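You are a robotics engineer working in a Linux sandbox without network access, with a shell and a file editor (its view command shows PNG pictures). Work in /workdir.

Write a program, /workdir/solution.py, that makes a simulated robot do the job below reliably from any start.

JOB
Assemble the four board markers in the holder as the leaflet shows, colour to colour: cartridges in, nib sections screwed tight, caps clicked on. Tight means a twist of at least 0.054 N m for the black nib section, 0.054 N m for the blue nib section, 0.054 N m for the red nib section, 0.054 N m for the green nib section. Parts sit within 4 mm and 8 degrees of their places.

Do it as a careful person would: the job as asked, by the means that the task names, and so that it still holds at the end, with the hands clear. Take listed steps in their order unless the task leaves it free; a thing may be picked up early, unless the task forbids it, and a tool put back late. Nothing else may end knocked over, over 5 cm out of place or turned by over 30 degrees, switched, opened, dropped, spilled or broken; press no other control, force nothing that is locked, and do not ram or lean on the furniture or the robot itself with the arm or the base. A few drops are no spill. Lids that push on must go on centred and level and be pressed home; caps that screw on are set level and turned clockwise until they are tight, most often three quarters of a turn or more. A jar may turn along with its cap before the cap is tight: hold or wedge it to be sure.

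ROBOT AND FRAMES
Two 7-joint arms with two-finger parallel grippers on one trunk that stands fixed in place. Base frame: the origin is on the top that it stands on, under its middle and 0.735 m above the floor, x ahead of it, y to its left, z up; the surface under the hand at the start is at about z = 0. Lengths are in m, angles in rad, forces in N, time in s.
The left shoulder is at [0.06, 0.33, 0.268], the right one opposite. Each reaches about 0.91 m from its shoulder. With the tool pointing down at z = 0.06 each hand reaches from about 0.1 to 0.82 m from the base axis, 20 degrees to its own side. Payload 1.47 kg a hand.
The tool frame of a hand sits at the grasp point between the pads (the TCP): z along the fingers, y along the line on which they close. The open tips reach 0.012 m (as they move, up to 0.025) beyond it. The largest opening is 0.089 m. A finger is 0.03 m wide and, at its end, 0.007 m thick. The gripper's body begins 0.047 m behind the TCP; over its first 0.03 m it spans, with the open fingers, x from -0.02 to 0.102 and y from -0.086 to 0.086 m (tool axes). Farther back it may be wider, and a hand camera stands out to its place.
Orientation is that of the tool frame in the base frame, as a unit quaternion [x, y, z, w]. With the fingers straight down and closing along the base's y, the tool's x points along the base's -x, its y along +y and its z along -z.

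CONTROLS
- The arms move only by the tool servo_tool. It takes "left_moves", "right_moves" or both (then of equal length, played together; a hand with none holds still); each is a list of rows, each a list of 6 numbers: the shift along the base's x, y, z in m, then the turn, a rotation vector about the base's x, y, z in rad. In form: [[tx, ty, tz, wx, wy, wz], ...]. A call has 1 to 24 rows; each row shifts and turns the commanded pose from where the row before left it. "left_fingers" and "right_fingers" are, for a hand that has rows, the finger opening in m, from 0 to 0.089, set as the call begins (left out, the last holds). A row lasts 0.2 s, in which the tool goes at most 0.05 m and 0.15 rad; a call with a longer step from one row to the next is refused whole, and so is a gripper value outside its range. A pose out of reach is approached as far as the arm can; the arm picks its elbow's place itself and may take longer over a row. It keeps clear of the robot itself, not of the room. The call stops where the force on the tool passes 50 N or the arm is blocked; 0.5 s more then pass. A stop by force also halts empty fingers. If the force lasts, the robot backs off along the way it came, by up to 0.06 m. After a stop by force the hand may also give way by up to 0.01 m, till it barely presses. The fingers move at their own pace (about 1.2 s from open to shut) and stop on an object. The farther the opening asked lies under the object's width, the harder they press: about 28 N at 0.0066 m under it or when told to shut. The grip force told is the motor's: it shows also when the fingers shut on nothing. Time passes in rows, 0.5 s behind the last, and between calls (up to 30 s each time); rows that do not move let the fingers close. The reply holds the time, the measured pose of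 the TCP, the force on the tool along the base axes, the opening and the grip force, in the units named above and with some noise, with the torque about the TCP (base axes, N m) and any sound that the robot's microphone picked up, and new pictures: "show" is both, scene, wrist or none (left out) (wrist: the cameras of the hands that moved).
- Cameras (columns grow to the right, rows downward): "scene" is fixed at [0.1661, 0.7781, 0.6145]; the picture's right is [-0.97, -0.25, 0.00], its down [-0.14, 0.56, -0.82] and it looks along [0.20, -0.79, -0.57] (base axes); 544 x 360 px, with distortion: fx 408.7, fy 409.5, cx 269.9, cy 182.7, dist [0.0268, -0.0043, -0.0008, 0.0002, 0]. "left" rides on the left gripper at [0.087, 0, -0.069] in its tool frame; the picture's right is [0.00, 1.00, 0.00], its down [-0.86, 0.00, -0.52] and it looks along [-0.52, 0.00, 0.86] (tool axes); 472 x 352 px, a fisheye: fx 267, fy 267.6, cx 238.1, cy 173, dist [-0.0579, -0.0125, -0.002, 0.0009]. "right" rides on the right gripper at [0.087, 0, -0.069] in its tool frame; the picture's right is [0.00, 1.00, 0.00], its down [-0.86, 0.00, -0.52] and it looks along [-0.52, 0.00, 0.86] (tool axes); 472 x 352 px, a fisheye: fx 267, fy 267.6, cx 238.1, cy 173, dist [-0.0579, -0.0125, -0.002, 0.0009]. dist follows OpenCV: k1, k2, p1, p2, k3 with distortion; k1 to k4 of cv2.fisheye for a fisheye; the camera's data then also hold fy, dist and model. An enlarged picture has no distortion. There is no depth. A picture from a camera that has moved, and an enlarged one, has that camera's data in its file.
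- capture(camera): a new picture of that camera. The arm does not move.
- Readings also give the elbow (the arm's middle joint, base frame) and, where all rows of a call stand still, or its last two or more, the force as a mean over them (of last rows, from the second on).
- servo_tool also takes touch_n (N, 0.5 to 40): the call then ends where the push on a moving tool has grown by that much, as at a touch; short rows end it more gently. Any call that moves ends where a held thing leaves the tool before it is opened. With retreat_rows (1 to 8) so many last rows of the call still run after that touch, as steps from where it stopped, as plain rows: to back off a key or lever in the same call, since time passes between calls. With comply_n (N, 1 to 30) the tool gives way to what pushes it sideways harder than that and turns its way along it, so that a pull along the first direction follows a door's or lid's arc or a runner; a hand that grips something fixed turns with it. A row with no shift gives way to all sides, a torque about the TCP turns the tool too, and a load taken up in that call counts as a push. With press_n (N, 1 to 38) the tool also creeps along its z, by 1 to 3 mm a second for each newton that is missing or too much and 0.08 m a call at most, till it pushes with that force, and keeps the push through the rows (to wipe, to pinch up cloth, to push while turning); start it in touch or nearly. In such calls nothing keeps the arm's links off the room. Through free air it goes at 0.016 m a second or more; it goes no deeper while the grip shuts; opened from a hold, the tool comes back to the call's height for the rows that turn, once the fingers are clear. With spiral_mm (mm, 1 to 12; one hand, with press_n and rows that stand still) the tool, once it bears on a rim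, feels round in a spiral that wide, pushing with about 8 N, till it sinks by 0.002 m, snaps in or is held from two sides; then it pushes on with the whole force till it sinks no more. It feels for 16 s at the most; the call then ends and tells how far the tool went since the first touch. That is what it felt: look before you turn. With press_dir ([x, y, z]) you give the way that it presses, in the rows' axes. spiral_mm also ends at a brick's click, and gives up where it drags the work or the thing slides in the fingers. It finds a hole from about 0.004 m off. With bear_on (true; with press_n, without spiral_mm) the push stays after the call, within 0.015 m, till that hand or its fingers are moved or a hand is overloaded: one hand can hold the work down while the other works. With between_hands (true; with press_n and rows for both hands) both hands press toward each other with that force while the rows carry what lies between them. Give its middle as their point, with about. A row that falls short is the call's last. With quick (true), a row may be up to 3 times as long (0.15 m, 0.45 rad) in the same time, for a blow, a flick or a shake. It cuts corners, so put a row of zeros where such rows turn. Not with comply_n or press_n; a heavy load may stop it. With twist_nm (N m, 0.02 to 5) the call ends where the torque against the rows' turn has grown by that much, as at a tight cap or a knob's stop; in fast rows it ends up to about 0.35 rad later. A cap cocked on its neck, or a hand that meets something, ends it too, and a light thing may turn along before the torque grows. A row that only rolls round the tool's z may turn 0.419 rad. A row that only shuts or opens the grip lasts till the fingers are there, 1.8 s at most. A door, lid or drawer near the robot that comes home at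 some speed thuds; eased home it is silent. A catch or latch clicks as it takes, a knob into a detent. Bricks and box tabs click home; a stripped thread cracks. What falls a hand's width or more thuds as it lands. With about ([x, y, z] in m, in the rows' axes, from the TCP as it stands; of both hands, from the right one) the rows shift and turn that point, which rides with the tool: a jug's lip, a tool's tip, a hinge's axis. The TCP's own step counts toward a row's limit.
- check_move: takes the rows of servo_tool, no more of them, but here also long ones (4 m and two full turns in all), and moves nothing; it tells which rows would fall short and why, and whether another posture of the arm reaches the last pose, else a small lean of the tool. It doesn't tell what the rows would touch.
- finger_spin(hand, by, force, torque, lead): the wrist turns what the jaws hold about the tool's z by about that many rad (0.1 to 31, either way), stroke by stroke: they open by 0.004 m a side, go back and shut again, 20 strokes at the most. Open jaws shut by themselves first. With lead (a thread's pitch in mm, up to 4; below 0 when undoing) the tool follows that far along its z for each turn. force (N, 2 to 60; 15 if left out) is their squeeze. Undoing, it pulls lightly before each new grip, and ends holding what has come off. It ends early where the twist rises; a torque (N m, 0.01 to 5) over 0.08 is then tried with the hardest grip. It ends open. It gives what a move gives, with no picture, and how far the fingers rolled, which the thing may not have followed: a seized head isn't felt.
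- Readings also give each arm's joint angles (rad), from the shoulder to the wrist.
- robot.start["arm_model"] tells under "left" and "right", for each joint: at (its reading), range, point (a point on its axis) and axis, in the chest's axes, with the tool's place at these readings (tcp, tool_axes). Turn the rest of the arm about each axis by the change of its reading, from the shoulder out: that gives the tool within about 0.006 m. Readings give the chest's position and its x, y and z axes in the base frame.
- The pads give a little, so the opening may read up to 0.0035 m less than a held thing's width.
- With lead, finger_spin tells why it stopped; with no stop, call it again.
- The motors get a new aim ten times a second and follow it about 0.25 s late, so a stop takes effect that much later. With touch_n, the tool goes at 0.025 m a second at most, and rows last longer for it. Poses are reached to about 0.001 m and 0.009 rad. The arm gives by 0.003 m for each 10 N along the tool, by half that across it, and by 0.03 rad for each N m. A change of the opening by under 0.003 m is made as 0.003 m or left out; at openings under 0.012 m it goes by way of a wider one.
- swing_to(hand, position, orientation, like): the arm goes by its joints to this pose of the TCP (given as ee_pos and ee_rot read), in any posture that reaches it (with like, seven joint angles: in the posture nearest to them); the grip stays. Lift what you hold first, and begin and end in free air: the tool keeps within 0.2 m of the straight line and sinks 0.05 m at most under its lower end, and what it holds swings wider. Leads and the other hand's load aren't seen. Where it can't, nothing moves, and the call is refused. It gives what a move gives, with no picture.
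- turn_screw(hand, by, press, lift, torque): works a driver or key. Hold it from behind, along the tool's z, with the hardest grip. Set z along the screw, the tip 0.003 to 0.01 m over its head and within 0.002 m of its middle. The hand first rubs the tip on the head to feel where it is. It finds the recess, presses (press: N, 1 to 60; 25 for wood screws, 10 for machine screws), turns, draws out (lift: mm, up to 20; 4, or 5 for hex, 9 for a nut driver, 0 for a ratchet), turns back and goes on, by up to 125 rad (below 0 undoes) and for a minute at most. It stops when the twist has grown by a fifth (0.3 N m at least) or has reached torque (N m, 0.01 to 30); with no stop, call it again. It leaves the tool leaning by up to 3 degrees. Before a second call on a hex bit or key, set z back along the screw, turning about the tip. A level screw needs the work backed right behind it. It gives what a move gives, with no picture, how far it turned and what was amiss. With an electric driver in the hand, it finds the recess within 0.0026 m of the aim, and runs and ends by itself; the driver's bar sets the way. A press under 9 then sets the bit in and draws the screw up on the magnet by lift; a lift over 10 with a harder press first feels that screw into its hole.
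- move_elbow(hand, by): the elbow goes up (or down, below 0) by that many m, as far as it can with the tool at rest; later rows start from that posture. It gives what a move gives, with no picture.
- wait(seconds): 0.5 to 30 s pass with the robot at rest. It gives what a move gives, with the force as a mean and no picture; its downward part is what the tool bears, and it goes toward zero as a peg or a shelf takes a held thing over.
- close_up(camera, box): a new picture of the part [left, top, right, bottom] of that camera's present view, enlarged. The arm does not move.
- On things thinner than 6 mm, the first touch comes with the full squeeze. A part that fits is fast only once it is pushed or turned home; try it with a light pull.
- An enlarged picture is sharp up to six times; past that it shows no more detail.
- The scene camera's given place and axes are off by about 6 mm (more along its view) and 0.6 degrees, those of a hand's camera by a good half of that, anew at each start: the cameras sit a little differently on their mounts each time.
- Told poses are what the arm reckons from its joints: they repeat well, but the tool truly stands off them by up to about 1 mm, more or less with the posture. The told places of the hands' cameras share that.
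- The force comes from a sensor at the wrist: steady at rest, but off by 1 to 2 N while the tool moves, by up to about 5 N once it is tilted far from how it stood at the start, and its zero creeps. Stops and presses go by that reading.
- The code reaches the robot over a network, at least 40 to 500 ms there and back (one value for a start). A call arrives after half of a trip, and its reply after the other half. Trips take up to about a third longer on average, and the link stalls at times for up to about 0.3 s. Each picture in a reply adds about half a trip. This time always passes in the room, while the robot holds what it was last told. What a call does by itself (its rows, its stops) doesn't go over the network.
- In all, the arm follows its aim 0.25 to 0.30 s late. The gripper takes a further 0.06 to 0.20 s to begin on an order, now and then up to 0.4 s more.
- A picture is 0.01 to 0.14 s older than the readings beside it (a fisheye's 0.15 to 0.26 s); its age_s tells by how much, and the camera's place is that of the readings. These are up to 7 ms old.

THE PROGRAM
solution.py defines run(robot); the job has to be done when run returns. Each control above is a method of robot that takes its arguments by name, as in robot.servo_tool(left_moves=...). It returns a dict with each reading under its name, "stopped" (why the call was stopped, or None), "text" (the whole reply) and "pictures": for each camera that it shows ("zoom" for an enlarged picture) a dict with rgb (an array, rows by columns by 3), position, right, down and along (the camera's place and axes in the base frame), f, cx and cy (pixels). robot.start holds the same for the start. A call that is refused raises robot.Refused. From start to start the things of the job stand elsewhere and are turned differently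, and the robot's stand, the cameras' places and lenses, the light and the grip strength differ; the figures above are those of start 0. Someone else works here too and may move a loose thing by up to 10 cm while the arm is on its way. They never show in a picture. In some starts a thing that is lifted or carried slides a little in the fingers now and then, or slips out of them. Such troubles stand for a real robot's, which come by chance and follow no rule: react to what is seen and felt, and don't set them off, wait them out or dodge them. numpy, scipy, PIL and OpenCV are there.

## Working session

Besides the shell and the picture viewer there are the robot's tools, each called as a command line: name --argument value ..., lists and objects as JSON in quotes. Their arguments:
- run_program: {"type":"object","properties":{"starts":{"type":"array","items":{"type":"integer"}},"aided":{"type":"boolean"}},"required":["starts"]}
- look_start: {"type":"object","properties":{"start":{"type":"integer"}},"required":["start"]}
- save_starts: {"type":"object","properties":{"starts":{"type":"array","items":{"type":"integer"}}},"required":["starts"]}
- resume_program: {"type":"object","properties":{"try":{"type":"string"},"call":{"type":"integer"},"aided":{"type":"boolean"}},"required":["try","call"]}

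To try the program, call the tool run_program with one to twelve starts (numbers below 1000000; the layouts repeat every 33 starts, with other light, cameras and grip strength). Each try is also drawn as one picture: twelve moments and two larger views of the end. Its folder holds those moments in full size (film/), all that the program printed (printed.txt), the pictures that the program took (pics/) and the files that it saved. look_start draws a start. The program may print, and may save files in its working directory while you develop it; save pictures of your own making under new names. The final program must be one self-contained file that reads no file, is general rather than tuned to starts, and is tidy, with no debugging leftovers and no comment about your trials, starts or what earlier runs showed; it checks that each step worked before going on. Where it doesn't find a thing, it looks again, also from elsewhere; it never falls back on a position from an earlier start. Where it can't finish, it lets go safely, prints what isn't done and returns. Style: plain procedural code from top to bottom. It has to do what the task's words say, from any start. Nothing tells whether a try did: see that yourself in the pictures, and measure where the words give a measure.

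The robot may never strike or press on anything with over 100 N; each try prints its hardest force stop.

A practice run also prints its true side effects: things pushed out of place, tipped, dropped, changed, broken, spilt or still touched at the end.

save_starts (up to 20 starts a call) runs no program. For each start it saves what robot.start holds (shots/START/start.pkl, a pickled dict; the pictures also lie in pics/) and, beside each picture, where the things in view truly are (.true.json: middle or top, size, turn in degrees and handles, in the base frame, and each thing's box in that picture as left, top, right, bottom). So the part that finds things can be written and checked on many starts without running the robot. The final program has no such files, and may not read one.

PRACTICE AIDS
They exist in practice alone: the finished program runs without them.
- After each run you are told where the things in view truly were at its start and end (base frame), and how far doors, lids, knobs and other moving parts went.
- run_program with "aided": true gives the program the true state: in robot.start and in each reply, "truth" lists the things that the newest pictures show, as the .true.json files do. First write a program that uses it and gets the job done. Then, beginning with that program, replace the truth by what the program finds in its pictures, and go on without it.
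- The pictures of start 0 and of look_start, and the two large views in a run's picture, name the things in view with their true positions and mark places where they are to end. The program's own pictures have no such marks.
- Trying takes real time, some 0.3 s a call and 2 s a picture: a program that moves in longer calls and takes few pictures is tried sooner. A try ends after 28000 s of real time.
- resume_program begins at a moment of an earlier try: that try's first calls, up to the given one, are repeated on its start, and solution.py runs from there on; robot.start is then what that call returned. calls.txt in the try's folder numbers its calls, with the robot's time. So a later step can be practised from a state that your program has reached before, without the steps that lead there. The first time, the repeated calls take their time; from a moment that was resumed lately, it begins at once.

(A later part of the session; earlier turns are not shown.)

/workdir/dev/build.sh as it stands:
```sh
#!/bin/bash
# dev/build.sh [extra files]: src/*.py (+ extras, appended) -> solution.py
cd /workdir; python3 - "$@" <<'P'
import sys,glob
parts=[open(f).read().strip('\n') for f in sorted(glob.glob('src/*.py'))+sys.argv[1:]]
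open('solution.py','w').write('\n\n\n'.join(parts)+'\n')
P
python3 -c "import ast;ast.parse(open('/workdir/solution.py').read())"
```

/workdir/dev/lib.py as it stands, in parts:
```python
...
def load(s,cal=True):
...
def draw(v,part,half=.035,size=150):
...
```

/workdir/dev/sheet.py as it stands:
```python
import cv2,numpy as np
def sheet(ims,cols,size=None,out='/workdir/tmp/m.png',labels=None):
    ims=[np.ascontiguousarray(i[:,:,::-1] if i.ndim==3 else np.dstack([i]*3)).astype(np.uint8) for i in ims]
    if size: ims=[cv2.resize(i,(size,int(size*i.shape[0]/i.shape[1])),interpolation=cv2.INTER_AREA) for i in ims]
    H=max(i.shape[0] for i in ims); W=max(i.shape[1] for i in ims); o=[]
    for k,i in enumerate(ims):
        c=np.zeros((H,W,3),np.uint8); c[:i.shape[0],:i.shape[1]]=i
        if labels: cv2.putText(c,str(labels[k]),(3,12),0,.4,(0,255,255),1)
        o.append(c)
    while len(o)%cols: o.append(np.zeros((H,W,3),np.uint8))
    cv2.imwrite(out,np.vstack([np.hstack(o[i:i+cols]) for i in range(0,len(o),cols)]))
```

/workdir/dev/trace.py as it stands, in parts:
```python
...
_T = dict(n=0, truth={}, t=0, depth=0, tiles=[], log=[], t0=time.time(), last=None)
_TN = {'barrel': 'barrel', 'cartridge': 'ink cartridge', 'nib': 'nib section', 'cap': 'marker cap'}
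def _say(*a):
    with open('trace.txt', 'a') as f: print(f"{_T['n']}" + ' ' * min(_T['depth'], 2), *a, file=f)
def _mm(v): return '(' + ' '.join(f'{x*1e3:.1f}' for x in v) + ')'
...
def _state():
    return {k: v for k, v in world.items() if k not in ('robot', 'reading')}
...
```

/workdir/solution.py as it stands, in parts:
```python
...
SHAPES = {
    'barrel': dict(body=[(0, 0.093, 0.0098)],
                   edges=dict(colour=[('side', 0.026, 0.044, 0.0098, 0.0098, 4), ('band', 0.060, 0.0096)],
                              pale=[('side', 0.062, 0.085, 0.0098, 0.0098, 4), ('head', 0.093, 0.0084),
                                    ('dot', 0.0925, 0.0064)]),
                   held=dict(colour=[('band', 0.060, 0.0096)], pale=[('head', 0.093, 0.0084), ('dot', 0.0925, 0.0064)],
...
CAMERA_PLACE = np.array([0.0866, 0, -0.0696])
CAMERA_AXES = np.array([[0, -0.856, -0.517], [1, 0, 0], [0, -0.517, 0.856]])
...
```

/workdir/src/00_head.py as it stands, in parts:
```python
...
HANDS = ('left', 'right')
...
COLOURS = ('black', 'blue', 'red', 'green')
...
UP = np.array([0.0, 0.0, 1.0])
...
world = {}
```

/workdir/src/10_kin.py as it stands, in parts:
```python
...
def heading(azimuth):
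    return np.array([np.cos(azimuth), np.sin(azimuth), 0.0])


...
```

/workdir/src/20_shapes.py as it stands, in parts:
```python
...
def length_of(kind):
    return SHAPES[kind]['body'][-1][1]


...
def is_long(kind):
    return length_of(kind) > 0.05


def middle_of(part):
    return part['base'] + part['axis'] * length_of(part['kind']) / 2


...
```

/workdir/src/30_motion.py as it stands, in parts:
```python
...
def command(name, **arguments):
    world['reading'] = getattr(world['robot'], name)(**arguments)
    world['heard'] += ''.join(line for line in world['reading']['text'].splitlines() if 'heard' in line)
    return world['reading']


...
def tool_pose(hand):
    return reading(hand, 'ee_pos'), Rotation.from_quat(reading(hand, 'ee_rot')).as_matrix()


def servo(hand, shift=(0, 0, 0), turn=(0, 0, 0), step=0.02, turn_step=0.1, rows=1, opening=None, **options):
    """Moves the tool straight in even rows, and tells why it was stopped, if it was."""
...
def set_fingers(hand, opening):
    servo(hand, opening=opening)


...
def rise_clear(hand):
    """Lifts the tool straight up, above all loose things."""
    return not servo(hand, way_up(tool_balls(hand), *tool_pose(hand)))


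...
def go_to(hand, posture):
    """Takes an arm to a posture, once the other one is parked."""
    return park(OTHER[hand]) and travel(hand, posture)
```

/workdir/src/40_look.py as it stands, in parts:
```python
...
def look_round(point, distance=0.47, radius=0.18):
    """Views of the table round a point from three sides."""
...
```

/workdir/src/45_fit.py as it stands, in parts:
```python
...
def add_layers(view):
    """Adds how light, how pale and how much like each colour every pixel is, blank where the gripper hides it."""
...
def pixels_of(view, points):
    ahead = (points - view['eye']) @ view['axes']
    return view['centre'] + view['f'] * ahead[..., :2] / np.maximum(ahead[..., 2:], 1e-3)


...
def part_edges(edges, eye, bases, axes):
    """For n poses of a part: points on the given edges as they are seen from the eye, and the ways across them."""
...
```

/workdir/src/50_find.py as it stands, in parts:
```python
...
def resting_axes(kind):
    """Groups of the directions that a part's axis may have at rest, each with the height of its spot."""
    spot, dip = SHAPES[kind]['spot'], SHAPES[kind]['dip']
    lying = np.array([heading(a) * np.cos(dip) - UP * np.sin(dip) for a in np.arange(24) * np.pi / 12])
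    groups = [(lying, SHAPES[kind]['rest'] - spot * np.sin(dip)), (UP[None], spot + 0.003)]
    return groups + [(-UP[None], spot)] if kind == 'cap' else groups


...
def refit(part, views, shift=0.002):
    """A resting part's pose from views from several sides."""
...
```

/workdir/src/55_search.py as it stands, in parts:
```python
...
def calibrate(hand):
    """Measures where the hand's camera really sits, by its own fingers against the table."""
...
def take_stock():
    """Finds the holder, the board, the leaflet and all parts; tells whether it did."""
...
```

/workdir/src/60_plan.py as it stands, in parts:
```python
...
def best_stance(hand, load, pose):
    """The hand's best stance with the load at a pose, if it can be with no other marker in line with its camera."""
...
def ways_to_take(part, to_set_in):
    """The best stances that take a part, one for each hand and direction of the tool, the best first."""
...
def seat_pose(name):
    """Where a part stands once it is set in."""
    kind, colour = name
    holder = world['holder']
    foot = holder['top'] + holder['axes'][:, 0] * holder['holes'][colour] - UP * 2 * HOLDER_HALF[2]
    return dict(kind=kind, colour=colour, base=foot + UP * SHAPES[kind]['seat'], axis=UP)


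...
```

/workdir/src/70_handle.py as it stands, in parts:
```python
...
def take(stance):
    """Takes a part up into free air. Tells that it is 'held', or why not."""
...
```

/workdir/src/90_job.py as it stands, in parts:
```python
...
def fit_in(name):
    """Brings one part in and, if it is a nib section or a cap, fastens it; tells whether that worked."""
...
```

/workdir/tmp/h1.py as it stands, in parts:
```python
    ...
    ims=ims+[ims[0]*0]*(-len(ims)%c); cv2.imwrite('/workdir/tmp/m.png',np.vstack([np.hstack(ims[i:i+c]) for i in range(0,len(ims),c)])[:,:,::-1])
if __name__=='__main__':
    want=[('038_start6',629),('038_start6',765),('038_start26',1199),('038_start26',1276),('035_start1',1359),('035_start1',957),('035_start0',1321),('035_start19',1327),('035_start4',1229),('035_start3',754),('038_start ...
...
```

```bash
cd /workdir && export OMP_NUM_THREADS=1 OPENBLAS_NUM_THREADS=1 && cat runs/038_start13/pics/033_zoom.json | cut -c1-600; echo; ls runs/038_start13/pics | grep png | tr '\n' ' ' | cut -c1-900; echo; sed -n '176,190p' runs/038_start13/calls.txt | cut -c1-150
```

```text
{"position": [0.2138, -0.0277, 0.4288], "right": [-0.7833, 0.4526, -0.4262], "down": [0.2666, 0.8639, 0.4275], "along": [0.5616, 0.2213, -0.7973], "f": 505.2, "cx": 237.5, "cy": 402.9, "age_s": 0.177}

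000_left.png 000_right.png 000_scene.png 011_zoom.png 016_zoom.png 023_zoom.png 029_zoom.png 033_zoom.png 036_zoom.png 041_zoom.png 045_zoom.png 048_zoom.png 055_zoom.png 058_zoom.png 064_zoom.png 071_zoom.png 075_zoom.png 078_zoom.png 083_zoom.png 087_zoom.png 091_zoom.png 097_zoom.png 101_zoom.png 106_zoom.png 113_zoom.png 117_zoom.png 121_zoom.png 127_zoom.png 131_zoom.png 135_zoom.png 141_zoom.png 144_zoom.png 149_zoom.png 154_zoom.png 158_zoom.png 162_zoom.png 170_zoom.png 173_zoom.png 177_zoom.png 182_zoom.png 185_zoom.png 189_zoom.png 194_zoom.png 199_zoom.png 202_zoom.png 206_zoom.png 209_zoom.png 214_zoom.png 218_zoom.png 221_zoom.png 227_zoom.png 231_zoom.png 235_zoom.png 239_zoom.png 247_zoom.png 251_zoom.png 255_zoom.png 259_zoom.png 262_zoom.png 265_zoom.png 270_zoom.png 274_zoom.png 278_zoom.png 283_zoom.png 286_zoom.png 291_zoom.png 295_zoom.png 298_zoom.png 303_zoom.png 3

176 245.3 s wait
177 245.3 s close_up
178 248.2 s swing_to
179 249.3 s wait
180 249.4 s close_up
181 251.9 s swing_to
182 253.7 s swing_to
183 254.9 s wait
184 254.9 s close_up
185 256.8 s swing_to
186 258.6 s swing_to
187 259.8 s wait
188 259.8 s close_up
189 262.9 s swing_to
190 264.0 s wait
```

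```bash
cd /workdir && export OMP_NUM_THREADS=1 OPENBLAS_NUM_THREADS=1 && cat >> dev/lib.py <<'E'
def views_of(run,first,last):
    """views rebuilt from the saved pictures of the calls first..last"""
    calls=[int(l.split()[0]) for l in open(f'/workdir/runs/{run}/calls.txt') if 'close_up' in l]; pics=sorted(glob.glob(f'/workdir/runs/{run}/pics/*_zoom.png'),key=lambda f:int(os.path.basename(f).split('_')[0]))
    S=pickle.load(open(f'/workdir/runs/{run}/states.pkl','rb')); tr=open(f'/workdir/runs/{run}/trace.txt').read()
    lens=pickle.loads(S[min(S)])['lens'] if S else {h:dict(axes=CAMERA_AXES,eye=CAMERA_PLACE+np.array(re.search(f'calibrate {h} True \\(([^)]*)',tr)[1].split(),float)/1e3) for h in HANDS}
    L={int(l.split()[0]):l for l in open(f'/workdir/runs/{run}/log.txt')}; out=[]
    for n,f in zip(calls,pics):
        if first<=n<=last:
            j=json.load(open(f[:-3]+'json')); R=np.array([j['right'],j['down'],j['along']]).T@CAMERA_AXES.T; R=Rotation.from_matrix(R).as_matrix(); p=np.array(j['position'])-R@CAMERA_PLACE
            l=L[max(k for k in L if k<n and ' wait ' not in L[k])]; h=l.split()[3]; q=np.array(re.search(r'-> \(([^)]*)',l)[1].split(),float)/1e3
            out.append(add_layers(dict(rgb=cv2.imread(f)[:,:,::-1].copy(),f=j['f'],centre=np.array([j['cx'],j['cy']]),eye=p+R@lens[h]['eye'],axes=R@lens[h]['axes'],hand=h,p=p,R=R,masked=True,opening=float(re.search(r' w([\d.]+)',l)[1]),n=n)))
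    return out
def grid(ims,c):
    ims=ims+[ims[0]*0]*(-len(ims)%c); cv2.imwrite('/workdir/tmp/m.png',np.vstack([np.hstack(ims[i:i+c]) for i in range(0,len(ims),c)])[:,:,::-1])
E
cat > tmp/k1.py <<'E'
exec(open('/workdir/dev/lib.py').read())
ims=[]
def scan(kind,colour,place,views):
    fits=[]
    for axis in resting_axes(kind)[0][0][::2]:
        fits.append(refit(dict(kind=kind,colour=colour,axis=axis,base=np.array(place)-axis*length_of(kind)/2),views,.003))
    return max(fits,key=lambda f:f['match'])
for run,a,b,place,kinds,colour in(('038_start13',178,188,(.455,.149,.017),('nib','cap'),'black'),('038_start13',189,200,(.450,-.156,.011),('nib','cap'),'black'),('038_start14',476,487,(.365,.055,.014),('cartridge',),'green'),('038_start14',690,702,(.347,-.024,.031),('cartridge',),'green')):
    vs=views_of(run,a,b)[-3:]
    for k in kinds:
        f=scan(k,colour,place,vs); print(run,k,round(f['match'],2),middle_of(f),f['axis'])
        ims+=[draw(v,f,.04 if k!='cartridge' else .08,220) for v in vs]
grid(ims,6)
E
python3 tmp/k1.py
```

```text
038_start13 nib 0.66 [0.4545 0.1521 0.0205] [ 0.3252  0.9289 -0.177 ]
038_start13 cap 0.61 [0.4535 0.1476 0.022 ] [0.3543 0.9302 0.0953]
038_start13 nib 0.42 [ 0.4453 -0.1512  0.0121] [-0.9622  0.23   -0.1456]
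038_start13 cap 0.61 [ 0.4478 -0.1548  0.0119] [-0.9998  0.0119 -0.014 ]
038_start14 cartridge 0.61 [0.3649 0.0546 0.0152] [ 0.714   0.7001 -0.0107]
038_start14 cartridge 0.36 [ 0.3446 -0.0272  0.0315] [-0.7911 -0.601   0.1136]
```

View /workdir/tmp/m.png

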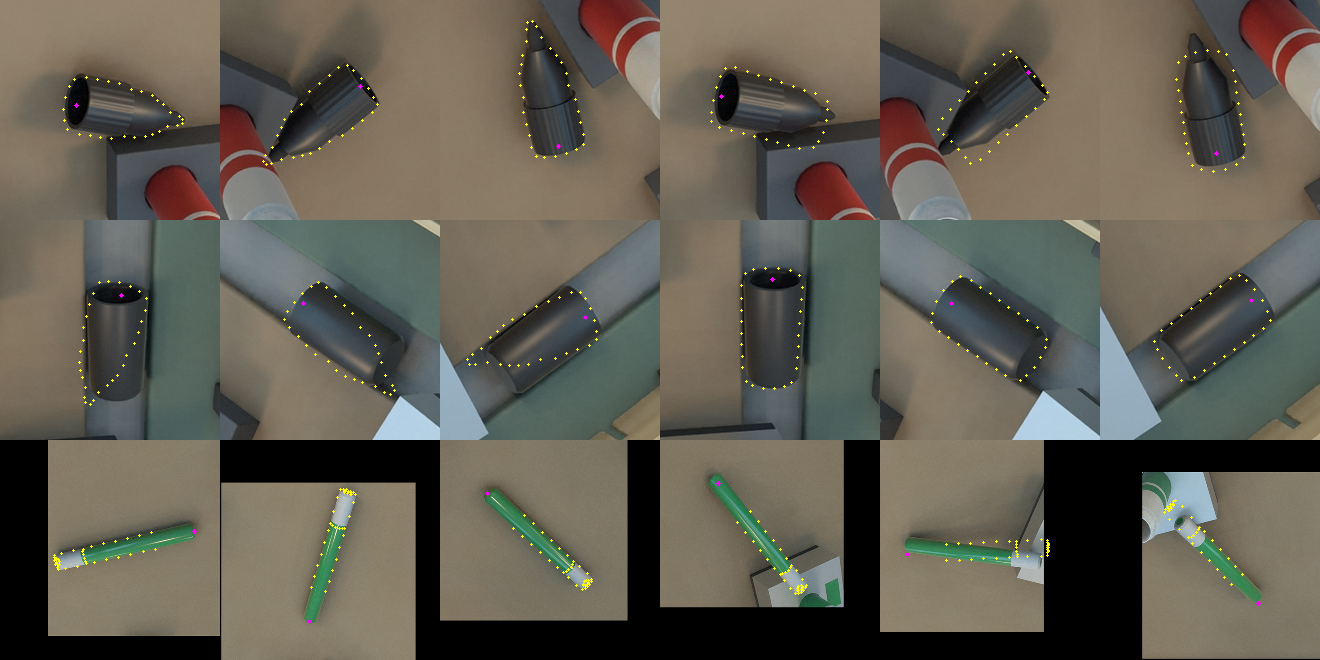

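```bash
cd /workdir && cat > dev/drops.py <<'E'
def _strip(vs): return [{k: v for k, v in w.items() if k not in COLOURS + ('light', 'pale', 'r', 'g', 'b')} for w in vs]
def assemble(steps):
    rng = np.random.default_rng(int(abs(world['robot'].start['right_ee_pos'][0]) * 1e4))
    for hand in HANDS:
        servo(hand, UP * max(0.001, 0.34 - tool_pose(hand)[0][2]), step=0.04)
    if not (calibrate('right') and calibrate('left') and take_stock()): return
    first = [('barrel', c) for c in rng.permutation(COLOURS)[:2].tolist()]
    for n in first: fit_in(n)
    out = []
    for name in [n for n in steps if n not in first and n != ('cap', 'green')]:
        world['barred'] = {h: [] for h in HANDS}
        part = world['parts'][name]; was = middle_of(part)
        takes = ways_to_take(part, True) or ways_to_take(part, False)
        if not takes or take(takes[0]) != 'held':
            takes and rise_clear(takes[0]['hand']); continue
        hand = takes[0]['hand']; seat = seat_pose(name)
        st = best_stance(hand, world['held'][hand], seat)
        if st:
            share = rng.choice([0, rng.uniform(), rng.uniform(.6, 1)], p=[.25, .35, .4])
            if share > .5: go_to(hand, st['above']); servo(hand, (1 - share) * (was - seat['base']) * [1, 1, 0])
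            else: servo(hand, share * (seat['base'] - was) * [1, 1, 0] + [.004, .004, 0])
        place = tool_pose(hand)[0]
        set_fingers(hand, 0.05); world['held'][hand] = None
        command('wait', seconds=3)
        far = look_round(np.r_[place[:2], 0.02], 0.42, 0.17)
        t = _T['truth'].get(name[1] + ' ' + _TN[name[0]])
        if not t: t = {x['name']: x for x in world['robot'].capture(camera='scene')['truth']}.get(name[1] + ' ' + _TN[name[0]])
        _say('DROP', name, _mm(place), t and (t['centre'], t['tilt']))
        if not t or t['centre'][2] < 0: continue
        c = np.array(t['centre'])
        if np.linalg.norm((c - place)[:2]) > .13: far = look_round(np.r_[c[:2] + rng.uniform(-.07, .07, 2), 0.02], 0.42, 0.17)
        near = look_round(c + rng.uniform(-.01, .01, 3), 0.34, 0.09)
        t = _T['truth'].get(name[1] + ' ' + _TN[name[0]], t)
        out.append(dict(name=name, place=place, truth=t, far=_strip(far), near=_strip(near), state=pickle.dumps(_state())))
        pickle.dump(out, open('drops.pkl', 'wb'))
        fits = [refit(dict(kind=name[0], colour=name[1], axis=a, base=np.array(t['centre']) - a * length_of(name[0]) / 2), near, .003)
                for a in ([heading(z) * np.sin(np.radians(t['tilt'])) + UP * np.cos(np.radians(t['tilt'])) for z in np.arange(12) * np.pi / 6])]
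        world['parts'][name] = out[-1]['fit'] = max(fits, key=lambda f: f['match'])
        pickle.dump(out, open('drops.pkl', 'wb'))
E
dev/build.sh dev/trace.py dev/drops.py
```

```text
(no output)
```

run_program --starts '[11,27,28,29,31,32]' --aided true

```text
start 11: the program ran to its end; ended at 1429 s after 806 calls; force stops 0; side effects: none; picture: runs/039_start11/film.png
truly, at the start (base frame, m): marker holder middle [0.367, 0.125, 0.024], turned -90.0 degrees; black barrel middle [0.487, 0.265, 0.055], turned -90.0 degrees; black ink cartridge middle [0.487, 0.065, 0.06], turned -90.0 degrees; blue barrel middle [0.487, 0.365, 0.055], turned -90.0 degrees; blue ink cartridge middle [0.487, -0.035, 0.06], turned -90.0 degrees; red barrel middle [0.487, 0.215, 0.055], turned -90.0 degrees; red ink cartridge middle [0.487, 0.115, 0.06], turned -90.0 degrees; green barrel middle [0.487, 0.315, 0.055], turned -90.0 degrees; green ink cartridge middle [0.487, 0.015, 0.06], turned -90.0 degrees; black nib section middle [0.245, 0.302, 0.017], turned 150.0 degrees; black marker cap middle [0.262, 0.174, 0.019], turned 123.0 degrees; blue nib section middle [0.174, -0.004, 0.009], turned -51.0 degrees; blue marker cap middle [0.356, 0.313, 0.019], turned -142.0 degrees; red nib section middle [0.163, 0.109, 0.009], turned 52.0 degrees; red marker cap middle [0.357, 0.374, 0.019], turned -169.0 degrees; green nib section middle [0.155, 0.202, 0.009], turned 150.0 degrees
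truly, at the end (base frame, m): marker holder middle [0.367, 0.125, 0.024], turned -90.0 degrees; black barrel middle [0.395, 0.214, 0.087], turned -121.0 degrees; black ink cartridge middle [0.377, 0.19, 0.092], turned -104.0 degrees; blue barrel middle [0.412, 0.344, 0.018], turned 89.0 degrees; blue ink cartridge middle [0.466, 0.056, 0.029], turned -94.0 degrees; red barrel middle [0.367, 0.1, 0.061], turned -62.0 degrees; red ink cartridge middle [0.426, 0.076, 0.04], turned 72.0 degrees; green barrel middle [0.367, 0.05, 0.061], turned -135.0 degrees; green ink cartridge middle [0.422, 0.024, 0.014], turned 124.0 degrees; black nib section middle [0.33, 0.346, 0.017], turned 89.0 degrees; black marker cap middle [0.238, 0.159, 0.019], turned 123.0 degrees; blue nib section middle [0.085, -0.051, 0.009], turned -112.0 degrees; blue marker cap middle [0.435, 0.27, 0.019], turned 118.0 degrees; red nib section middle [0.086, 0.146, 0.009], turned 62.0 degrees; red marker cap middle [0.377, 0.14, 0.051], turned -144.0 degrees; green nib section middle [0.229, 0.379, 0.017], turned -120.0 degrees
Not done: black barrel, blue barrel, red barrel, green barrel, black cartridge, blue cartridge, red cartridge, green cartridge, black nib, blue nib, red nib, green nib, black cap, blue cap, red cap, green cap

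start 27: the program ran to its end; ended at 1240 s after 757 calls; force stops 0; side effects: none; picture: runs/039_start27/film.png
truly, at the start (base frame, m): marker holder middle [0.348, 0.247, 0.024], turned -76.0 degrees; black barrel middle [0.487, 0.265, 0.055], turned -90.0 degrees; black ink cartridge middle [0.487, 0.065, 0.06], turned -90.0 degrees; blue barrel middle [0.487, 0.365, 0.055], turned -90.0 degrees; blue ink cartridge middle [0.487, -0.035, 0.06], turned -90.0 degrees; red barrel middle [0.487, 0.215, 0.055], turned -90.0 degrees; red ink cartridge middle [0.487, 0.115, 0.06], turned -90.0 degrees; green barrel middle [0.487, 0.315, 0.055], turned -90.0 degrees; green ink cartridge middle [0.487, 0.015, 0.06], turned -90.0 degrees; black nib section middle [0.303, 0.098, 0.017], turned -141.0 degrees; black marker cap middle [0.456, 0.163, 0.019], turned 26.0 degrees; blue nib section middle [0.147, 0.127, 0.009], turned -46.0 degrees; blue marker cap middle [0.302, -0.075, 0.019], turned 119.0 degrees; red nib section middle [0.233, 0.174, 0.017], turned 105.0 degrees; red marker cap middle [0.166, 0.391, 0.011], turned 173.0 degrees; green nib section middle [0.216, 0.218, 0.017], turned 65.0 degrees
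truly, at the end (base frame, m): marker holder middle [0.348, 0.247, 0.024], turned -76.0 degrees; black barrel middle [0.33, 0.32, 0.061], turned -180.0 degrees; black ink cartridge middle [0.349, 0.288, 0.092], turned -45.0 degrees; blue barrel middle [0.381, 0.296, 0.055], turned -90.0 degrees; blue ink cartridge middle [0.368, 0.215, 0.092], turned -49.0 degrees; red barrel middle [0.355, 0.223, 0.061], turned -96.0 degrees; red ink cartridge middle [0.376, 0.206, 0.092], turned 19.0 degrees; green barrel middle [0.366, 0.174, 0.061], turned -135.0 degrees; green ink cartridge middle [0.473, 0.059, 0.03], turned -88.0 degrees; black nib section middle [0.345, 0.086, 0.017], turned 115.0 degrees; black marker cap middle [0.44, 0.188, 0.019], turned 29.0 degrees; blue nib section middle [0.306, 0.227, 0.017], turned 177.0 degrees; blue marker cap middle [0.288, 0.135, 0.019], turned 150.0 degrees; red nib section middle [0.135, 0.143, 0.009], turned 172.0 degrees; red marker cap middle [0.281, 0.377, 0.019], turned -97.0 degrees; green nib section middle [0.236, 0.299, 0.017], turned 91.0 degrees
Not done: black barrel, blue barrel, red barrel, green barrel, black cartridge, blue cartridge, red cartridge, green cartridge, black nib, blue nib, red nib, green nib, black cap, blue cap, red cap, green cap

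start 28: the program ran to its end; ended at 1110 s after 773 calls; force stops 0; side effects: none; picture: runs/039_start28/film.png
truly, at the start (base frame, m): marker holder middle [0.334, 0.256, 0.024], turned -94.0 degrees; black barrel middle [0.487, 0.215, 0.055], turned -90.0 degrees; black ink cartridge middle [0.487, 0.015, 0.06], turned -90.0 degrees; blue barrel middle [0.487, 0.315, 0.055], turned -90.0 degrees; blue ink cartridge middle [0.487, -0.085, 0.06], turned -90.0 degrees; red barrel middle [0.487, 0.165, 0.055], turned -90.0 degrees; red ink cartridge middle [0.487, 0.065, 0.06], turned -90.0 degrees; green barrel middle [0.487, 0.265, 0.055], turned -90.0 degrees; green ink cartridge middle [0.487, -0.035, 0.06], turned -90.0 degrees; black nib section middle [0.269, 0.362, 0.017], turned 60.0 degrees; black marker cap middle [0.215, 0.044, 0.019], turned 153.0 degrees; blue nib section middle [0.493, 0.105, 0.017], turned -74.0 degrees; blue marker cap middle [0.431, -0.125, 0.019], turned -156.0 degrees; red nib section middle [0.273, 0.079, 0.017], turned -132.0 degrees; red marker cap middle [0.447, 0.258, 0.019], turned 85.0 degrees; green nib section middle [0.136, 0.221, 0.009], turned -158.0 degrees
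truly, at the end (base frame, m): marker holder middle [0.334, 0.256, 0.024], turned -94.0 degrees; black barrel middle [0.458, 0.184, 0.018], turned -1.0 degrees; black ink cartridge middle [0.375, 0.207, 0.027], turned -168.0 degrees; blue barrel middle [0.336, 0.281, 0.061], turned -150.0 degrees; blue ink cartridge middle [0.462, -0.141, 0.014], turned -60.0 degrees; red barrel middle [0.332, 0.231, 0.061], turned -106.0 degrees; red ink cartridge middle [0.453, 0.109, 0.06], turned -89.0 degrees; green barrel middle [0.416, 0.178, 0.028], turned -83.0 degrees; green ink cartridge middle [0.433, -0.043, 0.022], turned 121.0 degrees; black nib section middle [0.353, 0.324, 0.048], turned 76.0 degrees; black marker cap middle [0.211, 0.038, 0.019], turned 149.0 degrees; blue nib section middle [0.515, 0.142, 0.017], turned 151.0 degrees; blue marker cap middle [0.346, 0.262, 0.059], turned -110.0 degrees; red nib section middle [0.244, 0.257, 0.017], turned 126.0 degrees; red marker cap middle [0.449, 0.292, 0.019], turned -95.0 degrees; green nib section middle [0.318, 0.186, 0.063], turned 76.0 degrees
Not done: black barrel, blue barrel, red barrel, green barrel, black cartridge, blue cartridge, red cartridge, green cartridge, black nib, blue nib, red nib, green nib, black cap, blue cap, red cap, green cap

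start 29: the program ran to its end; ended at 1127 s after 726 calls; force stops 0; side effects: marker red nose on the floor; picture: runs/039_start29/film.png
truly, at the start (base frame, m): marker holder middle [0.367, 0.03, 0.024], turned -73.0 degrees; black barrel middle [0.487, 0.215, 0.055], turned -90.0 degrees; black ink cartridge middle [0.487, 0.015, 0.06], turned -90.0 degrees; blue barrel middle [0.487, 0.315, 0.055], turned -90.0 degrees; blue ink cartridge middle [0.487, -0.085, 0.06], turned -90.0 degrees; red barrel middle [0.487, 0.165, 0.055], turned -90.0 degrees; red ink cartridge middle [0.487, 0.065, 0.06], turned -90.0 degrees; green barrel middle [0.487, 0.265, 0.055], turned -90.0 degrees; green ink cartridge middle [0.487, -0.035, 0.06], turned -90.0 degrees; black nib section middle [0.275, -0.142, 0.017], turned -176.0 degrees; black marker cap middle [0.176, -0.105, 0.011], turned 125.0 degrees; blue nib section middle [0.421, 0.226, 0.017], turned 45.0 degrees; blue marker cap middle [0.165, 0.172, 0.011], turned -32.0 degrees; red nib section middle [0.095, 0.163, 0.009], turned 58.0 degrees; red marker cap middle [0.42, 0.185, 0.019], turned -27.0 degrees; green nib section middle [0.32, 0.272, 0.017], turned -135.0 degrees
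truly, at the end (base frame, m): marker holder middle [0.367, 0.03, 0.024], turned -73.0 degrees; black barrel middle [0.346, 0.101, 0.061], turned -90.0 degrees; black ink cartridge middle [0.361, 0.092, 0.092], turned -60.0 degrees; blue barrel middle [0.375, 0.079, 0.087], turned -30.0 degrees; blue ink cartridge middle [0.402, 0.006, 0.092], turned -165.0 degrees; red barrel middle [0.431, 0.164, 0.018], turned 136.0 degrees; red ink cartridge middle [0.414, 0.025, 0.06], turned -112.0 degrees; green barrel middle [0.389, -0.042, 0.061], turned -150.0 degrees; green ink cartridge middle [0.438, -0.038, 0.06], turned -90.0 degrees; black nib section middle [0.295, -0.112, 0.017], turned 160.0 degrees; black marker cap middle [0.242, -0.05, 0.019], turned -152.0 degrees; blue nib section middle [0.379, 0.256, 0.017], turned 51.0 degrees; blue marker cap middle [0.363, 0.024, 0.051], turned 70.0 degrees; red nib section middle [-0.508, 0.566, -0.726], turned 45.0 degrees; red marker cap middle [0.419, 0.186, 0.019], turned -32.0 degrees; green nib section middle [0.317, 0.335, 0.031], turned 91.0 degrees
Not done: black barrel, blue barrel, red barrel, green barrel, black cartridge, blue cartridge, red cartridge, green cartridge, black nib, blue nib, red nib, green nib, black cap, blue cap, red cap, green cap

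start 31: the program ran to its end; ended at 1253 s after 792 calls; force stops 0; side effects: marker green nose on the floor; picture: runs/039_start31/film.png
truly, at the start (base frame, m): marker holder middle [0.261, -0.024, 0.024], turned -13.0 degrees; black barrel middle [0.467, 0.215, 0.055], turned -89.0 degrees; black ink cartridge middle [0.469, 0.015, 0.06], turned -89.0 degrees; blue barrel middle [0.466, 0.315, 0.055], turned -89.0 degrees; blue ink cartridge middle [0.471, -0.084, 0.06], turned -89.0 degrees; red barrel middle [0.467, 0.165, 0.055], turned -89.0 degrees; red ink cartridge middle [0.469, 0.065, 0.06], turned -89.0 degrees; green barrel middle [0.466, 0.265, 0.055], turned -89.0 degrees; green ink cartridge middle [0.47, -0.034, 0.06], turned -89.0 degrees; black nib section middle [0.315, -0.127, 0.017], turned -180.0 degrees; black marker cap middle [0.488, -0.136, 0.019], turned -70.0 degrees; blue nib section middle [0.274, 0.252, 0.017], turned 79.0 degrees; blue marker cap middle [0.21, 0.151, 0.019], turned -117.0 degrees; red nib section middle [0.26, 0.117, 0.017], turned 130.0 degrees; red marker cap middle [0.325, 0.308, 0.019], turned 156.0 degrees; green nib section middle [0.381, 0.34, 0.017], turned -173.0 degrees
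truly, at the end (base frame, m): marker holder middle [0.261, -0.024, 0.024], turned -13.0 degrees; black barrel middle [0.343, 0.04, 0.018], turned 150.0 degrees; black ink cartridge middle [0.176, 0.001, 0.063], turned -90.0 degrees; blue barrel middle [0.411, 0.235, 0.055], turned -88.0 degrees; blue ink cartridge middle [0.325, 0.023, 0.034], turned -14.0 degrees; red barrel middle [0.285, -0.03, 0.061], turned -148.0 degrees; red ink cartridge middle [0.386, 0.076, 0.014], turned -34.0 degrees; green barrel middle [0.334, -0.04, 0.061], turned -134.0 degrees; green ink cartridge middle [0.357, -0.039, 0.092], turned -87.0 degrees; black nib section middle [0.362, -0.184, 0.017], turned -99.0 degrees; black marker cap middle [0.326, -0.176, 0.019], turned 1.0 degrees; blue nib section middle [0.284, 0.058, 0.017], turned 60.0 degrees; blue marker cap middle [0.233, 0.137, 0.019], turned -124.0 degrees; red nib section middle [0.216, 0.042, 0.017], turned 94.0 degrees; red marker cap middle [0.308, 0.169, 0.019], turned 161.0 degrees; green nib section middle [0.403, 0.386, -0.726], turned -93.0 degrees
Not done: black barrel, blue barrel, red barrel, green barrel, black cartridge, blue cartridge, red cartridge, green cartridge, black nib, blue nib, red nib, green nib, black cap, blue cap, red cap, green cap

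start 32: the program ran to its end; ended at 1495 s after 777 calls; force stops 0; side effects: marker black nose on the floor; picture: runs/039_start32/film.png
truly, at the start (base frame, m): marker holder middle [0.324, 0.102, 0.024], turned 82.0 degrees; black barrel middle [0.447, 0.224, 0.055], turned -89.0 degrees; black ink cartridge middle [0.45, 0.024, 0.06], turned -89.0 degrees; blue barrel middle [0.445, 0.324, 0.055], turned -89.0 degrees; blue ink cartridge middle [0.452, -0.076, 0.06], turned -89.0 degrees; red barrel middle [0.448, 0.174, 0.055], turned -89.0 degrees; red ink cartridge middle [0.449, 0.074, 0.06], turned -89.0 degrees; green barrel middle [0.446, 0.274, 0.055], turned -89.0 degrees; green ink cartridge middle [0.451, -0.026, 0.06], turned -89.0 degrees; black nib section middle [0.19, 0.373, 0.017], turned 142.0 degrees; black marker cap middle [0.397, -0.092, 0.019], turned -32.0 degrees; blue nib section middle [0.338, 0.247, 0.017], turned 107.0 degrees; blue marker cap middle [0.34, -0.13, 0.019], turned 168.0 degrees; red nib section middle [0.212, 0.32, 0.017], turned 100.0 degrees; red marker cap middle [0.139, -0.097, 0.011], turned 172.0 degrees; green nib section middle [0.28, 0.309, 0.017], turned -92.0 degrees
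truly, at the end (base frame, m): marker holder middle [0.324, 0.102, 0.024], turned 82.0 degrees; black barrel middle [0.313, 0.028, 0.061], turned -112.0 degrees; black ink cartridge middle [0.439, 0.03, 0.076], turned -86.0 degrees; blue barrel middle [0.401, 0.234, 0.055], turned -102.0 degrees; blue ink cartridge middle [0.371, -0.067, 0.014], turned 103.0 degrees; red barrel middle [0.399, 0.161, 0.025], turned -174.0 degrees; red ink cartridge middle [0.402, 0.101, 0.06], turned -105.0 degrees; green barrel middle [0.335, 0.176, 0.061], turned -74.0 degrees; green ink cartridge middle [0.424, 0.111, 0.014], turned -92.0 degrees; black nib section middle [0.571, 0.616, -0.726], turned 110.0 degrees; black marker cap middle [0.347, -0.025, 0.019], turned 105.0 degrees; blue nib section middle [0.389, 0.266, 0.017], turned -113.0 degrees; blue marker cap middle [0.275, -0.073, 0.019], turned 136.0 degrees; red nib section middle [0.242, 0.195, 0.017], turned 110.0 degrees; red marker cap middle [0.257, 0.082, 0.019], turned -99.0 degrees; green nib section middle [0.32, 0.303, 0.017], turned -118.0 degrees
Not done: black barrel, blue barrel, red barrel, green barrel, black cartridge, blue cartridge, red cartridge, green cartridge, black nib, blue nib, red nib, green nib, black cap, blue cap, red cap, green cap
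```

```bash
cd /workdir; for r in runs/039_start*; do echo "## $r"; grep -E "DROP|FAIL|CRASH|Error|stock|TAKE|REFUSED" $r/trace.txt | sed -e "s/[(),']//g" | cut -c1-150; done
```

```text
## runs/039_start11
204 stock True holder 0.9056065692075508 missing [] [0.64 0.58 0.56 0.54 0.53 0.51 0.5 0.5 0.95 0.94 0.96 0.96 0.87 0.96 0.9 0.81]
291 DROP barrel black 395.2 214.8 257.5 [0.394 0.214 0.087] 0
328 DROP barrel blue 465.1 322.1 255.7 [0.412 0.352 0.018] 90
366 DROP cartridge black 376.2 188.7 273.0 [0.377 0.19 0.092] 0
403 DROP cartridge blue 384.6 122.2 271.9 [0.385 0.123 0.092] 0
444 DROP cartridge red 381.8 101.9 270.8 [0.426 0.079 0.04] 78
479 DROP cartridge green 491.5 18.9 271.3 [0.42 0.027 0.014] 90
519 DROP nib black 256.8 310.1 207.5 [0.33 0.346 0.017] 98
559 DROP nib blue 169.6 -4.7 203.7 [0.085 -0.051 0.009] 99
598 DROP nib red 168.0 113.5 204.5 [0.086 0.146 0.009] 99
644 DROP nib green 202.8 177.9 206.7 [0.229 0.379 0.017] 99
699 DROP cap black 269.6 180.2 206.4 [0.238 0.159 0.019] 90
748 DROP cap blue 347.5 214.8 292.6 [0.435 0.27 0.019] 90
792 DROP cap red 347.1 145.1 269.2 [0.377 0.14 0.051] 89
## runs/039_start27
189 stock True holder 0.9034767337568821 missing [] [0.61 0.56 0.56 0.55 0.54 0.53 0.47 0.46 0.96 0.95 0.96 0.83 0.85 0.82 0.87 0.68]
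290 DROP barrel blue 382.0 296.5 257.2 [0.381 0.296 0.055] 0
329 DROP barrel red 355.4 222.5 256.7 [0.348 0.226 0.076] 10
365 DROP cartridge black 349.5 287.9 271.9 [0.349 0.288 0.092] 0
403 DROP cartridge blue 369.0 215.4 272.2 [0.368 0.215 0.092] 0
444 DROP cartridge red 375.8 205.6 272.1 [0.376 0.206 0.092] 0
481 DROP cartridge green 463.8 55.6 272.1 [0.473 0.059 0.03] 90
518 DROP nib black 312.5 94.9 204.9 [0.345 0.086 0.017] 98
565 DROP nib blue 338.2 282.1 211.8 [0.267 0.208 0.017] 98
606 DROP nib red 223.2 164.2 207.1 [0.135 0.143 0.009] 98
644 DROP nib green 257.5 212.5 207.2 [0.236 0.299 0.017] 99
663 TAKE gone
699 DROP cap blue 346.8 218.8 292.2 [0.288 0.135 0.019] 90
742 DROP cap red 176.5 389.4 206.1 [0.281 0.377 0.019] 90
## runs/039_start28
201 stock True holder 0.8956823643482779 missing [] [0.67 0.57 0.55 0.52 0.5 0.5 0.48 0.48 0.95 0.95 0.95 0.95 0.94 0.81 0.81 0.72]
234  TAKE gone
309 DROP barrel black 456.4 246.8 256.2 [0.452 0.185 0.018] 90
345 DROP barrel green 365.5 201.5 257.1 [0.416 0.182 0.028] 77
380 DROP cartridge black 361.4 285.8 271.5 [0.375 0.207 0.027] 74
419 DROP cartridge blue 491.6 -81.2 272.7 [0.462 -0.141 0.014] 90
458 DROP cartridge red 452.3 109.4 272.0 [0.453 0.109 0.06] 0
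494 DROP cartridge green 490.8 -30.6 272.2 [0.433 -0.043 0.022] 100
540 DROP nib black 344.2 350.3 217.0 [0.353 0.324 0.048] 90
573 DROP nib blue 502.8 114.3 209.3 [0.515 0.142 0.017] 99
619 DROP nib red 320.3 170.4 240.0 [0.244 0.257 0.017] 98
670 DROP nib green 334.5 193.2 212.5 [0.318 0.186 0.063] 0
704 DROP cap black 210.0 34.1 206.6 [0.211 0.038 0.019] 90
753 DROP cap blue 354.6 229.3 269.1 [0.346 0.262 0.059] 0
769 TAKE gone
## runs/039_start29
193 stock True holder 0.885923828932744 missing [] [0.65 0.57 0.55 0.52 0.5 0.49 0.48 0.44 0.94 0.91 0.96 0.9 0.76 0.87 0.9 0.83]
280 DROP barrel blue 373.9 79.3 257.5 [0.374 0.079 0.087] 0
315 DROP barrel red 492.0 170.2 257.9 [0.431 0.164 0.018] 90
354 DROP cartridge black 360.0 92.4 273.0 [0.361 0.092 0.092] 0
392 DROP cartridge blue 403.5 6.9 271.9 [0.402 0.006 0.092] 0
430 DROP cartridge red 415.5 24.9 271.6 [0.414 0.025 0.06] 0
469 DROP cartridge green 438.6 -39.2 272.3 [0.438 -0.038 0.06] 0
510 DROP nib black 281.0 -131.2 208.9 [0.295 -0.112 0.017] 99
555 DROP nib blue 418.8 232.2 208.7 [0.38 0.256 0.017] 99
598 DROP nib red 96.2 167.0 204.2 [-0.508 0.566 -0.726] 98
624 DROP nib green 325.0 280.4 202.2 [0.317 0.335 0.031] 0
663 DROP cap black 232.5 -26.4 206.1 [0.242 -0.05 0.019] 90
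695  REFUSED swing_to left [-0.62 0.49 2.14 2.3 -0.32 2.16 -1.61] it found no way there; nothing moved
713 DROP cap blue 342.6 41.5 212.2 [0.363 0.024 0.051] 90
## runs/039_start31
201 stock True holder 0.9038106759728145 missing [] [0.66 0.6 0.6 0.55 0.54 0.54 0.51 0.49 0.95 0.96 0.96 0.96 0.95 0.83 0.95 0.82]
287 DROP barrel black 229.2 27.0 256.8 [0.346 0.038 0.018] 90
325 DROP barrel blue 410.7 234.0 257.4 [0.411 0.235 0.055] 0
366 DROP cartridge black 187.3 -7.7 272.4 [0.187 -0.008 0.066] 0
406 DROP cartridge blue 289.4 -32.8 271.6 [0.325 0.022 0.034] 114
445 DROP cartridge red 471.7 70.1 272.2 [0.386 0.076 0.014] 90
484 DROP cartridge green 357.0 -39.1 273.8 [0.357 -0.039 0.092] 0
523 DROP nib black 317.2 -130.2 203.5 [0.362 -0.184 0.017] 98
571 DROP nib blue 265.4 97.3 269.1 [0.284 0.058 0.017] 99
610 DROP nib red 252.4 111.0 205.7 [0.216 0.042 0.017] 99
650 DROP nib green 388.1 357.4 206.5 [0.403 0.386 -0.726] 99
686 DROP cap black 211.3 4.1 269.0 [0.326 -0.176 0.019] 89
739 DROP cap blue 220.4 147.2 206.6 [0.233 0.137 0.019] 90
779 DROP cap red 314.3 183.3 205.9 [0.308 0.169 0.019] 90
## runs/039_start32
205 stock True holder 0.8850746774603028 missing [] [0.6 0.58 0.57 0.54 0.54 0.5 0.5 0.49 0.95 0.95 0.94 0.95 0.95 0.96 0.82 0.85]
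289 DROP barrel blue 401.2 233.6 257.2 [0.401 0.234 0.055] 0
326 DROP barrel red 451.9 177.6 257.9 [0.412 0.144 0.028] 105
368 DROP cartridge black 439.6 29.1 271.9 [0.439 0.03 0.076] 0
404 DROP cartridge blue 428.7 -38.8 271.8 [0.368 -0.052 0.014] 90
443 DROP cartridge red 400.8 99.9 271.9 [0.402 0.101 0.06] 0
480 DROP cartridge green 360.9 129.1 272.0 [0.424 0.111 0.014] 90
522 DROP nib black 204.8 380.1 206.7 [0.571 0.616 -0.726] 98
552 DROP nib blue 358.2 294.7 206.2 [0.389 0.266 0.017] 99
594 DROP nib red 270.2 226.5 203.7 [0.242 0.196 0.017] 99
634 DROP nib green 296.1 317.6 206.6 [0.32 0.303 0.017] 98
674 DROP cap black 365.5 -40.4 203.3 [0.347 -0.025 0.019] 90
710 DROP cap blue 342.3 -123.3 206.3 [0.275 -0.073 0.019] 90
761 DROP cap red 301.1 85.6 241.7 [0.257 0.082 0.019] 90
```

```bash
cd /workdir && for r in runs/035_start* runs/038_start* runs/039_start*; do f=$r/trace.txt; [ -f $f ] || continue; awk -v r=$r '/==/{c=$3" "$4} /held thing left/{print r, c, $1, $3} /TAKE gone/{print r,c,$1,"take gone"}' $f; done; for x in "035_start1" "035_start7" "038_start2" "038_start20" "038_start21"; do grep -h -B1 "held thing left" runs/$x/log.txt | sed -e 's/ q\[[^]]*\]//' | cut -c1-130; done
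```

```text
runs/035_start1 cap black 1108 take gone
runs/035_start7 cap black 1096 swing
runs/038_start10 nib red 926 servo
runs/038_start10 nib red 938 servo
runs/038_start10 nib red 971 servo
runs/038_start10 cap blue 1883 take gone
runs/038_start14 cartridge green 421 swing
runs/038_start2 barrel blue 238 take gone
runs/038_start2 cartridge red 408 servo
runs/038_start2 cartridge red 409 take gone
runs/038_start2 nib blue 808 take gone
runs/038_start20 cap black 1184 servo
runs/038_start20 cap black 1185 take gone
runs/038_start21 nib black 510 servo
runs/038_start21 cap blue 1485 swing
runs/038_start26 cap red 1326 take gone
runs/039_start27 barrel green 663 take gone
runs/039_start28 barrel blue 234 take gone
runs/039_start28 barrel blue 769 take gone
1095 1675.3 swing_to left {} -> (238.6 157.3 232.6) F[-0.1, 0.0, -0.4] T0.02 w0.0212  
1096 1676.6 swing_to left {} -> (268.1 177.9 227.9) F[-0.2, 0.1, -0.3] T0.02 w0.0 stopped (left hand): the held thing left the too
407 667.0 servo_tool left 4x(-0.0 -0.1 25.0)[0. 0. 0.] {} -> (486.8 66.1 127.1) F[0.9, -0.4, -0.1] T-0.02 w0.0115  
408 668.6 servo_tool left 8x(-0.0 -0.6 145.2)[0. 0. 0.] {} -> (486.6 66.3 217.3) F[0.8, -0.2, -0.4] T-0.03 w0.0 stopped in row 6 (
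1183 2056.9 servo_tool left 4x(-0.1 0.1 25.0)[0. 0. 0.] {} -> (359.5 -112.0 63.8) F[0.1, 0.3, 0.9] T0.04 w0.0213  
1184 2058.7 servo_tool left 8x(-0.2 0.3 143.6)[0. 0. 0.] {} -> (359.0 -111.8 157.9) F[-0.2, 0.4, 0.1] T0.06 w0.0 stopped in row 6 
509 849.6 servo_tool left 17x(0.0 0.0 0.0)[ 0.   0.  -4.1] {'press_n': 14} -> (341.0 148.5 142.1) F[-0.3, 0.0, 11.2] T-0.01 w0.010
510 850.9 servo_tool left 4x(-0.4 -0.4 0.0)[0. 0. 0.] {'press_n': 6.1} -> (339.6 149.4 144.5) F[-0.4, 0.4, 2.8] T-0.02 w0.0079 sto
--
1484 2331.2 swing_to left {} -> (247.8 58.0 229.2) F[-0.4, -0.1, -0.7] T-0.01 w0.0173  ['heard: thud']
1485 2331.9 swing_to left {} -> (247.7 58.1 229.2) F[-0.6, 0.0, -0.6] T0.01 w0.0 stopped (left hand): the held thing left the tool
```

```bash
cd /workdir && export OMP_NUM_THREADS=1 OPENBLAS_NUM_THREADS=1 && cat > tmp/d0.py <<'E'
exec(open('/workdir/dev/lib.py').read())
def drops():
    for f in sorted(glob.glob('/workdir/runs/039_start*/drops.pkl')):
        for d in pickle.load(open(f,'rb')):
            d['run']=f.split('/')[-2][9:]; yield d
def crop(v,c,half,size,parts=(),label=''):
    u=pixels_of(v,c); k=size/2/(half*v['f']/((c-v['eye'])@v['axes'])[2]); M=np.array([[k,0,size/2-k*u[0]],[0,k,size/2-k*u[1]]])
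    im=cv2.warpAffine(v['rgb'],M,(size,size),flags=cv2.INTER_AREA); im=((im/255.)**.75*255).astype('uint8')
    for part in parts:
        for a,b,r in SHAPES[part['kind']]['body']:
            P,W=part_edges([('side',a,b,r,r,int((b-a)/.008)+1)],v['eye'],part['base'][None],part['axis'][None])
            for q in pixels_of(v,P[0])@M[:,:2].T+M[:,2]: cv2.circle(im,tuple(np.clip(q,-99,999).round().astype(int).tolist()),1,(255,255,0),-1)
        cv2.circle(im,tuple((pixels_of(v,part['base'])@M[:,:2].T+M[:,2]).round().astype(int).tolist()),2,(255,0,255),-1)
    cv2.putText(im,label,(2,11),0,.38,(255,0,255),1); return im
if __name__=='__main__':
    ims=[]
    for d in drops():
        t=d['truth']; c=np.array(t['centre']); k=d['name'][0]
        if d['near'] and (is_long(k) or c[2]>.022) and 'fit' in d:
            ims.append(crop(d['near'][0],c,.07,165,[d['fit']],f"{d['run']} {d['name'][1][:3]} {k[:3]} t{t['tilt']} {d['fit']['match']:.2f} e{np.linalg.norm(middle_of(d['fit'])-c)*1e3:.0f}"))
    print(len(ims)); grid(ims,8)
E
python3 tmp/d0.py
```

```text
42
```

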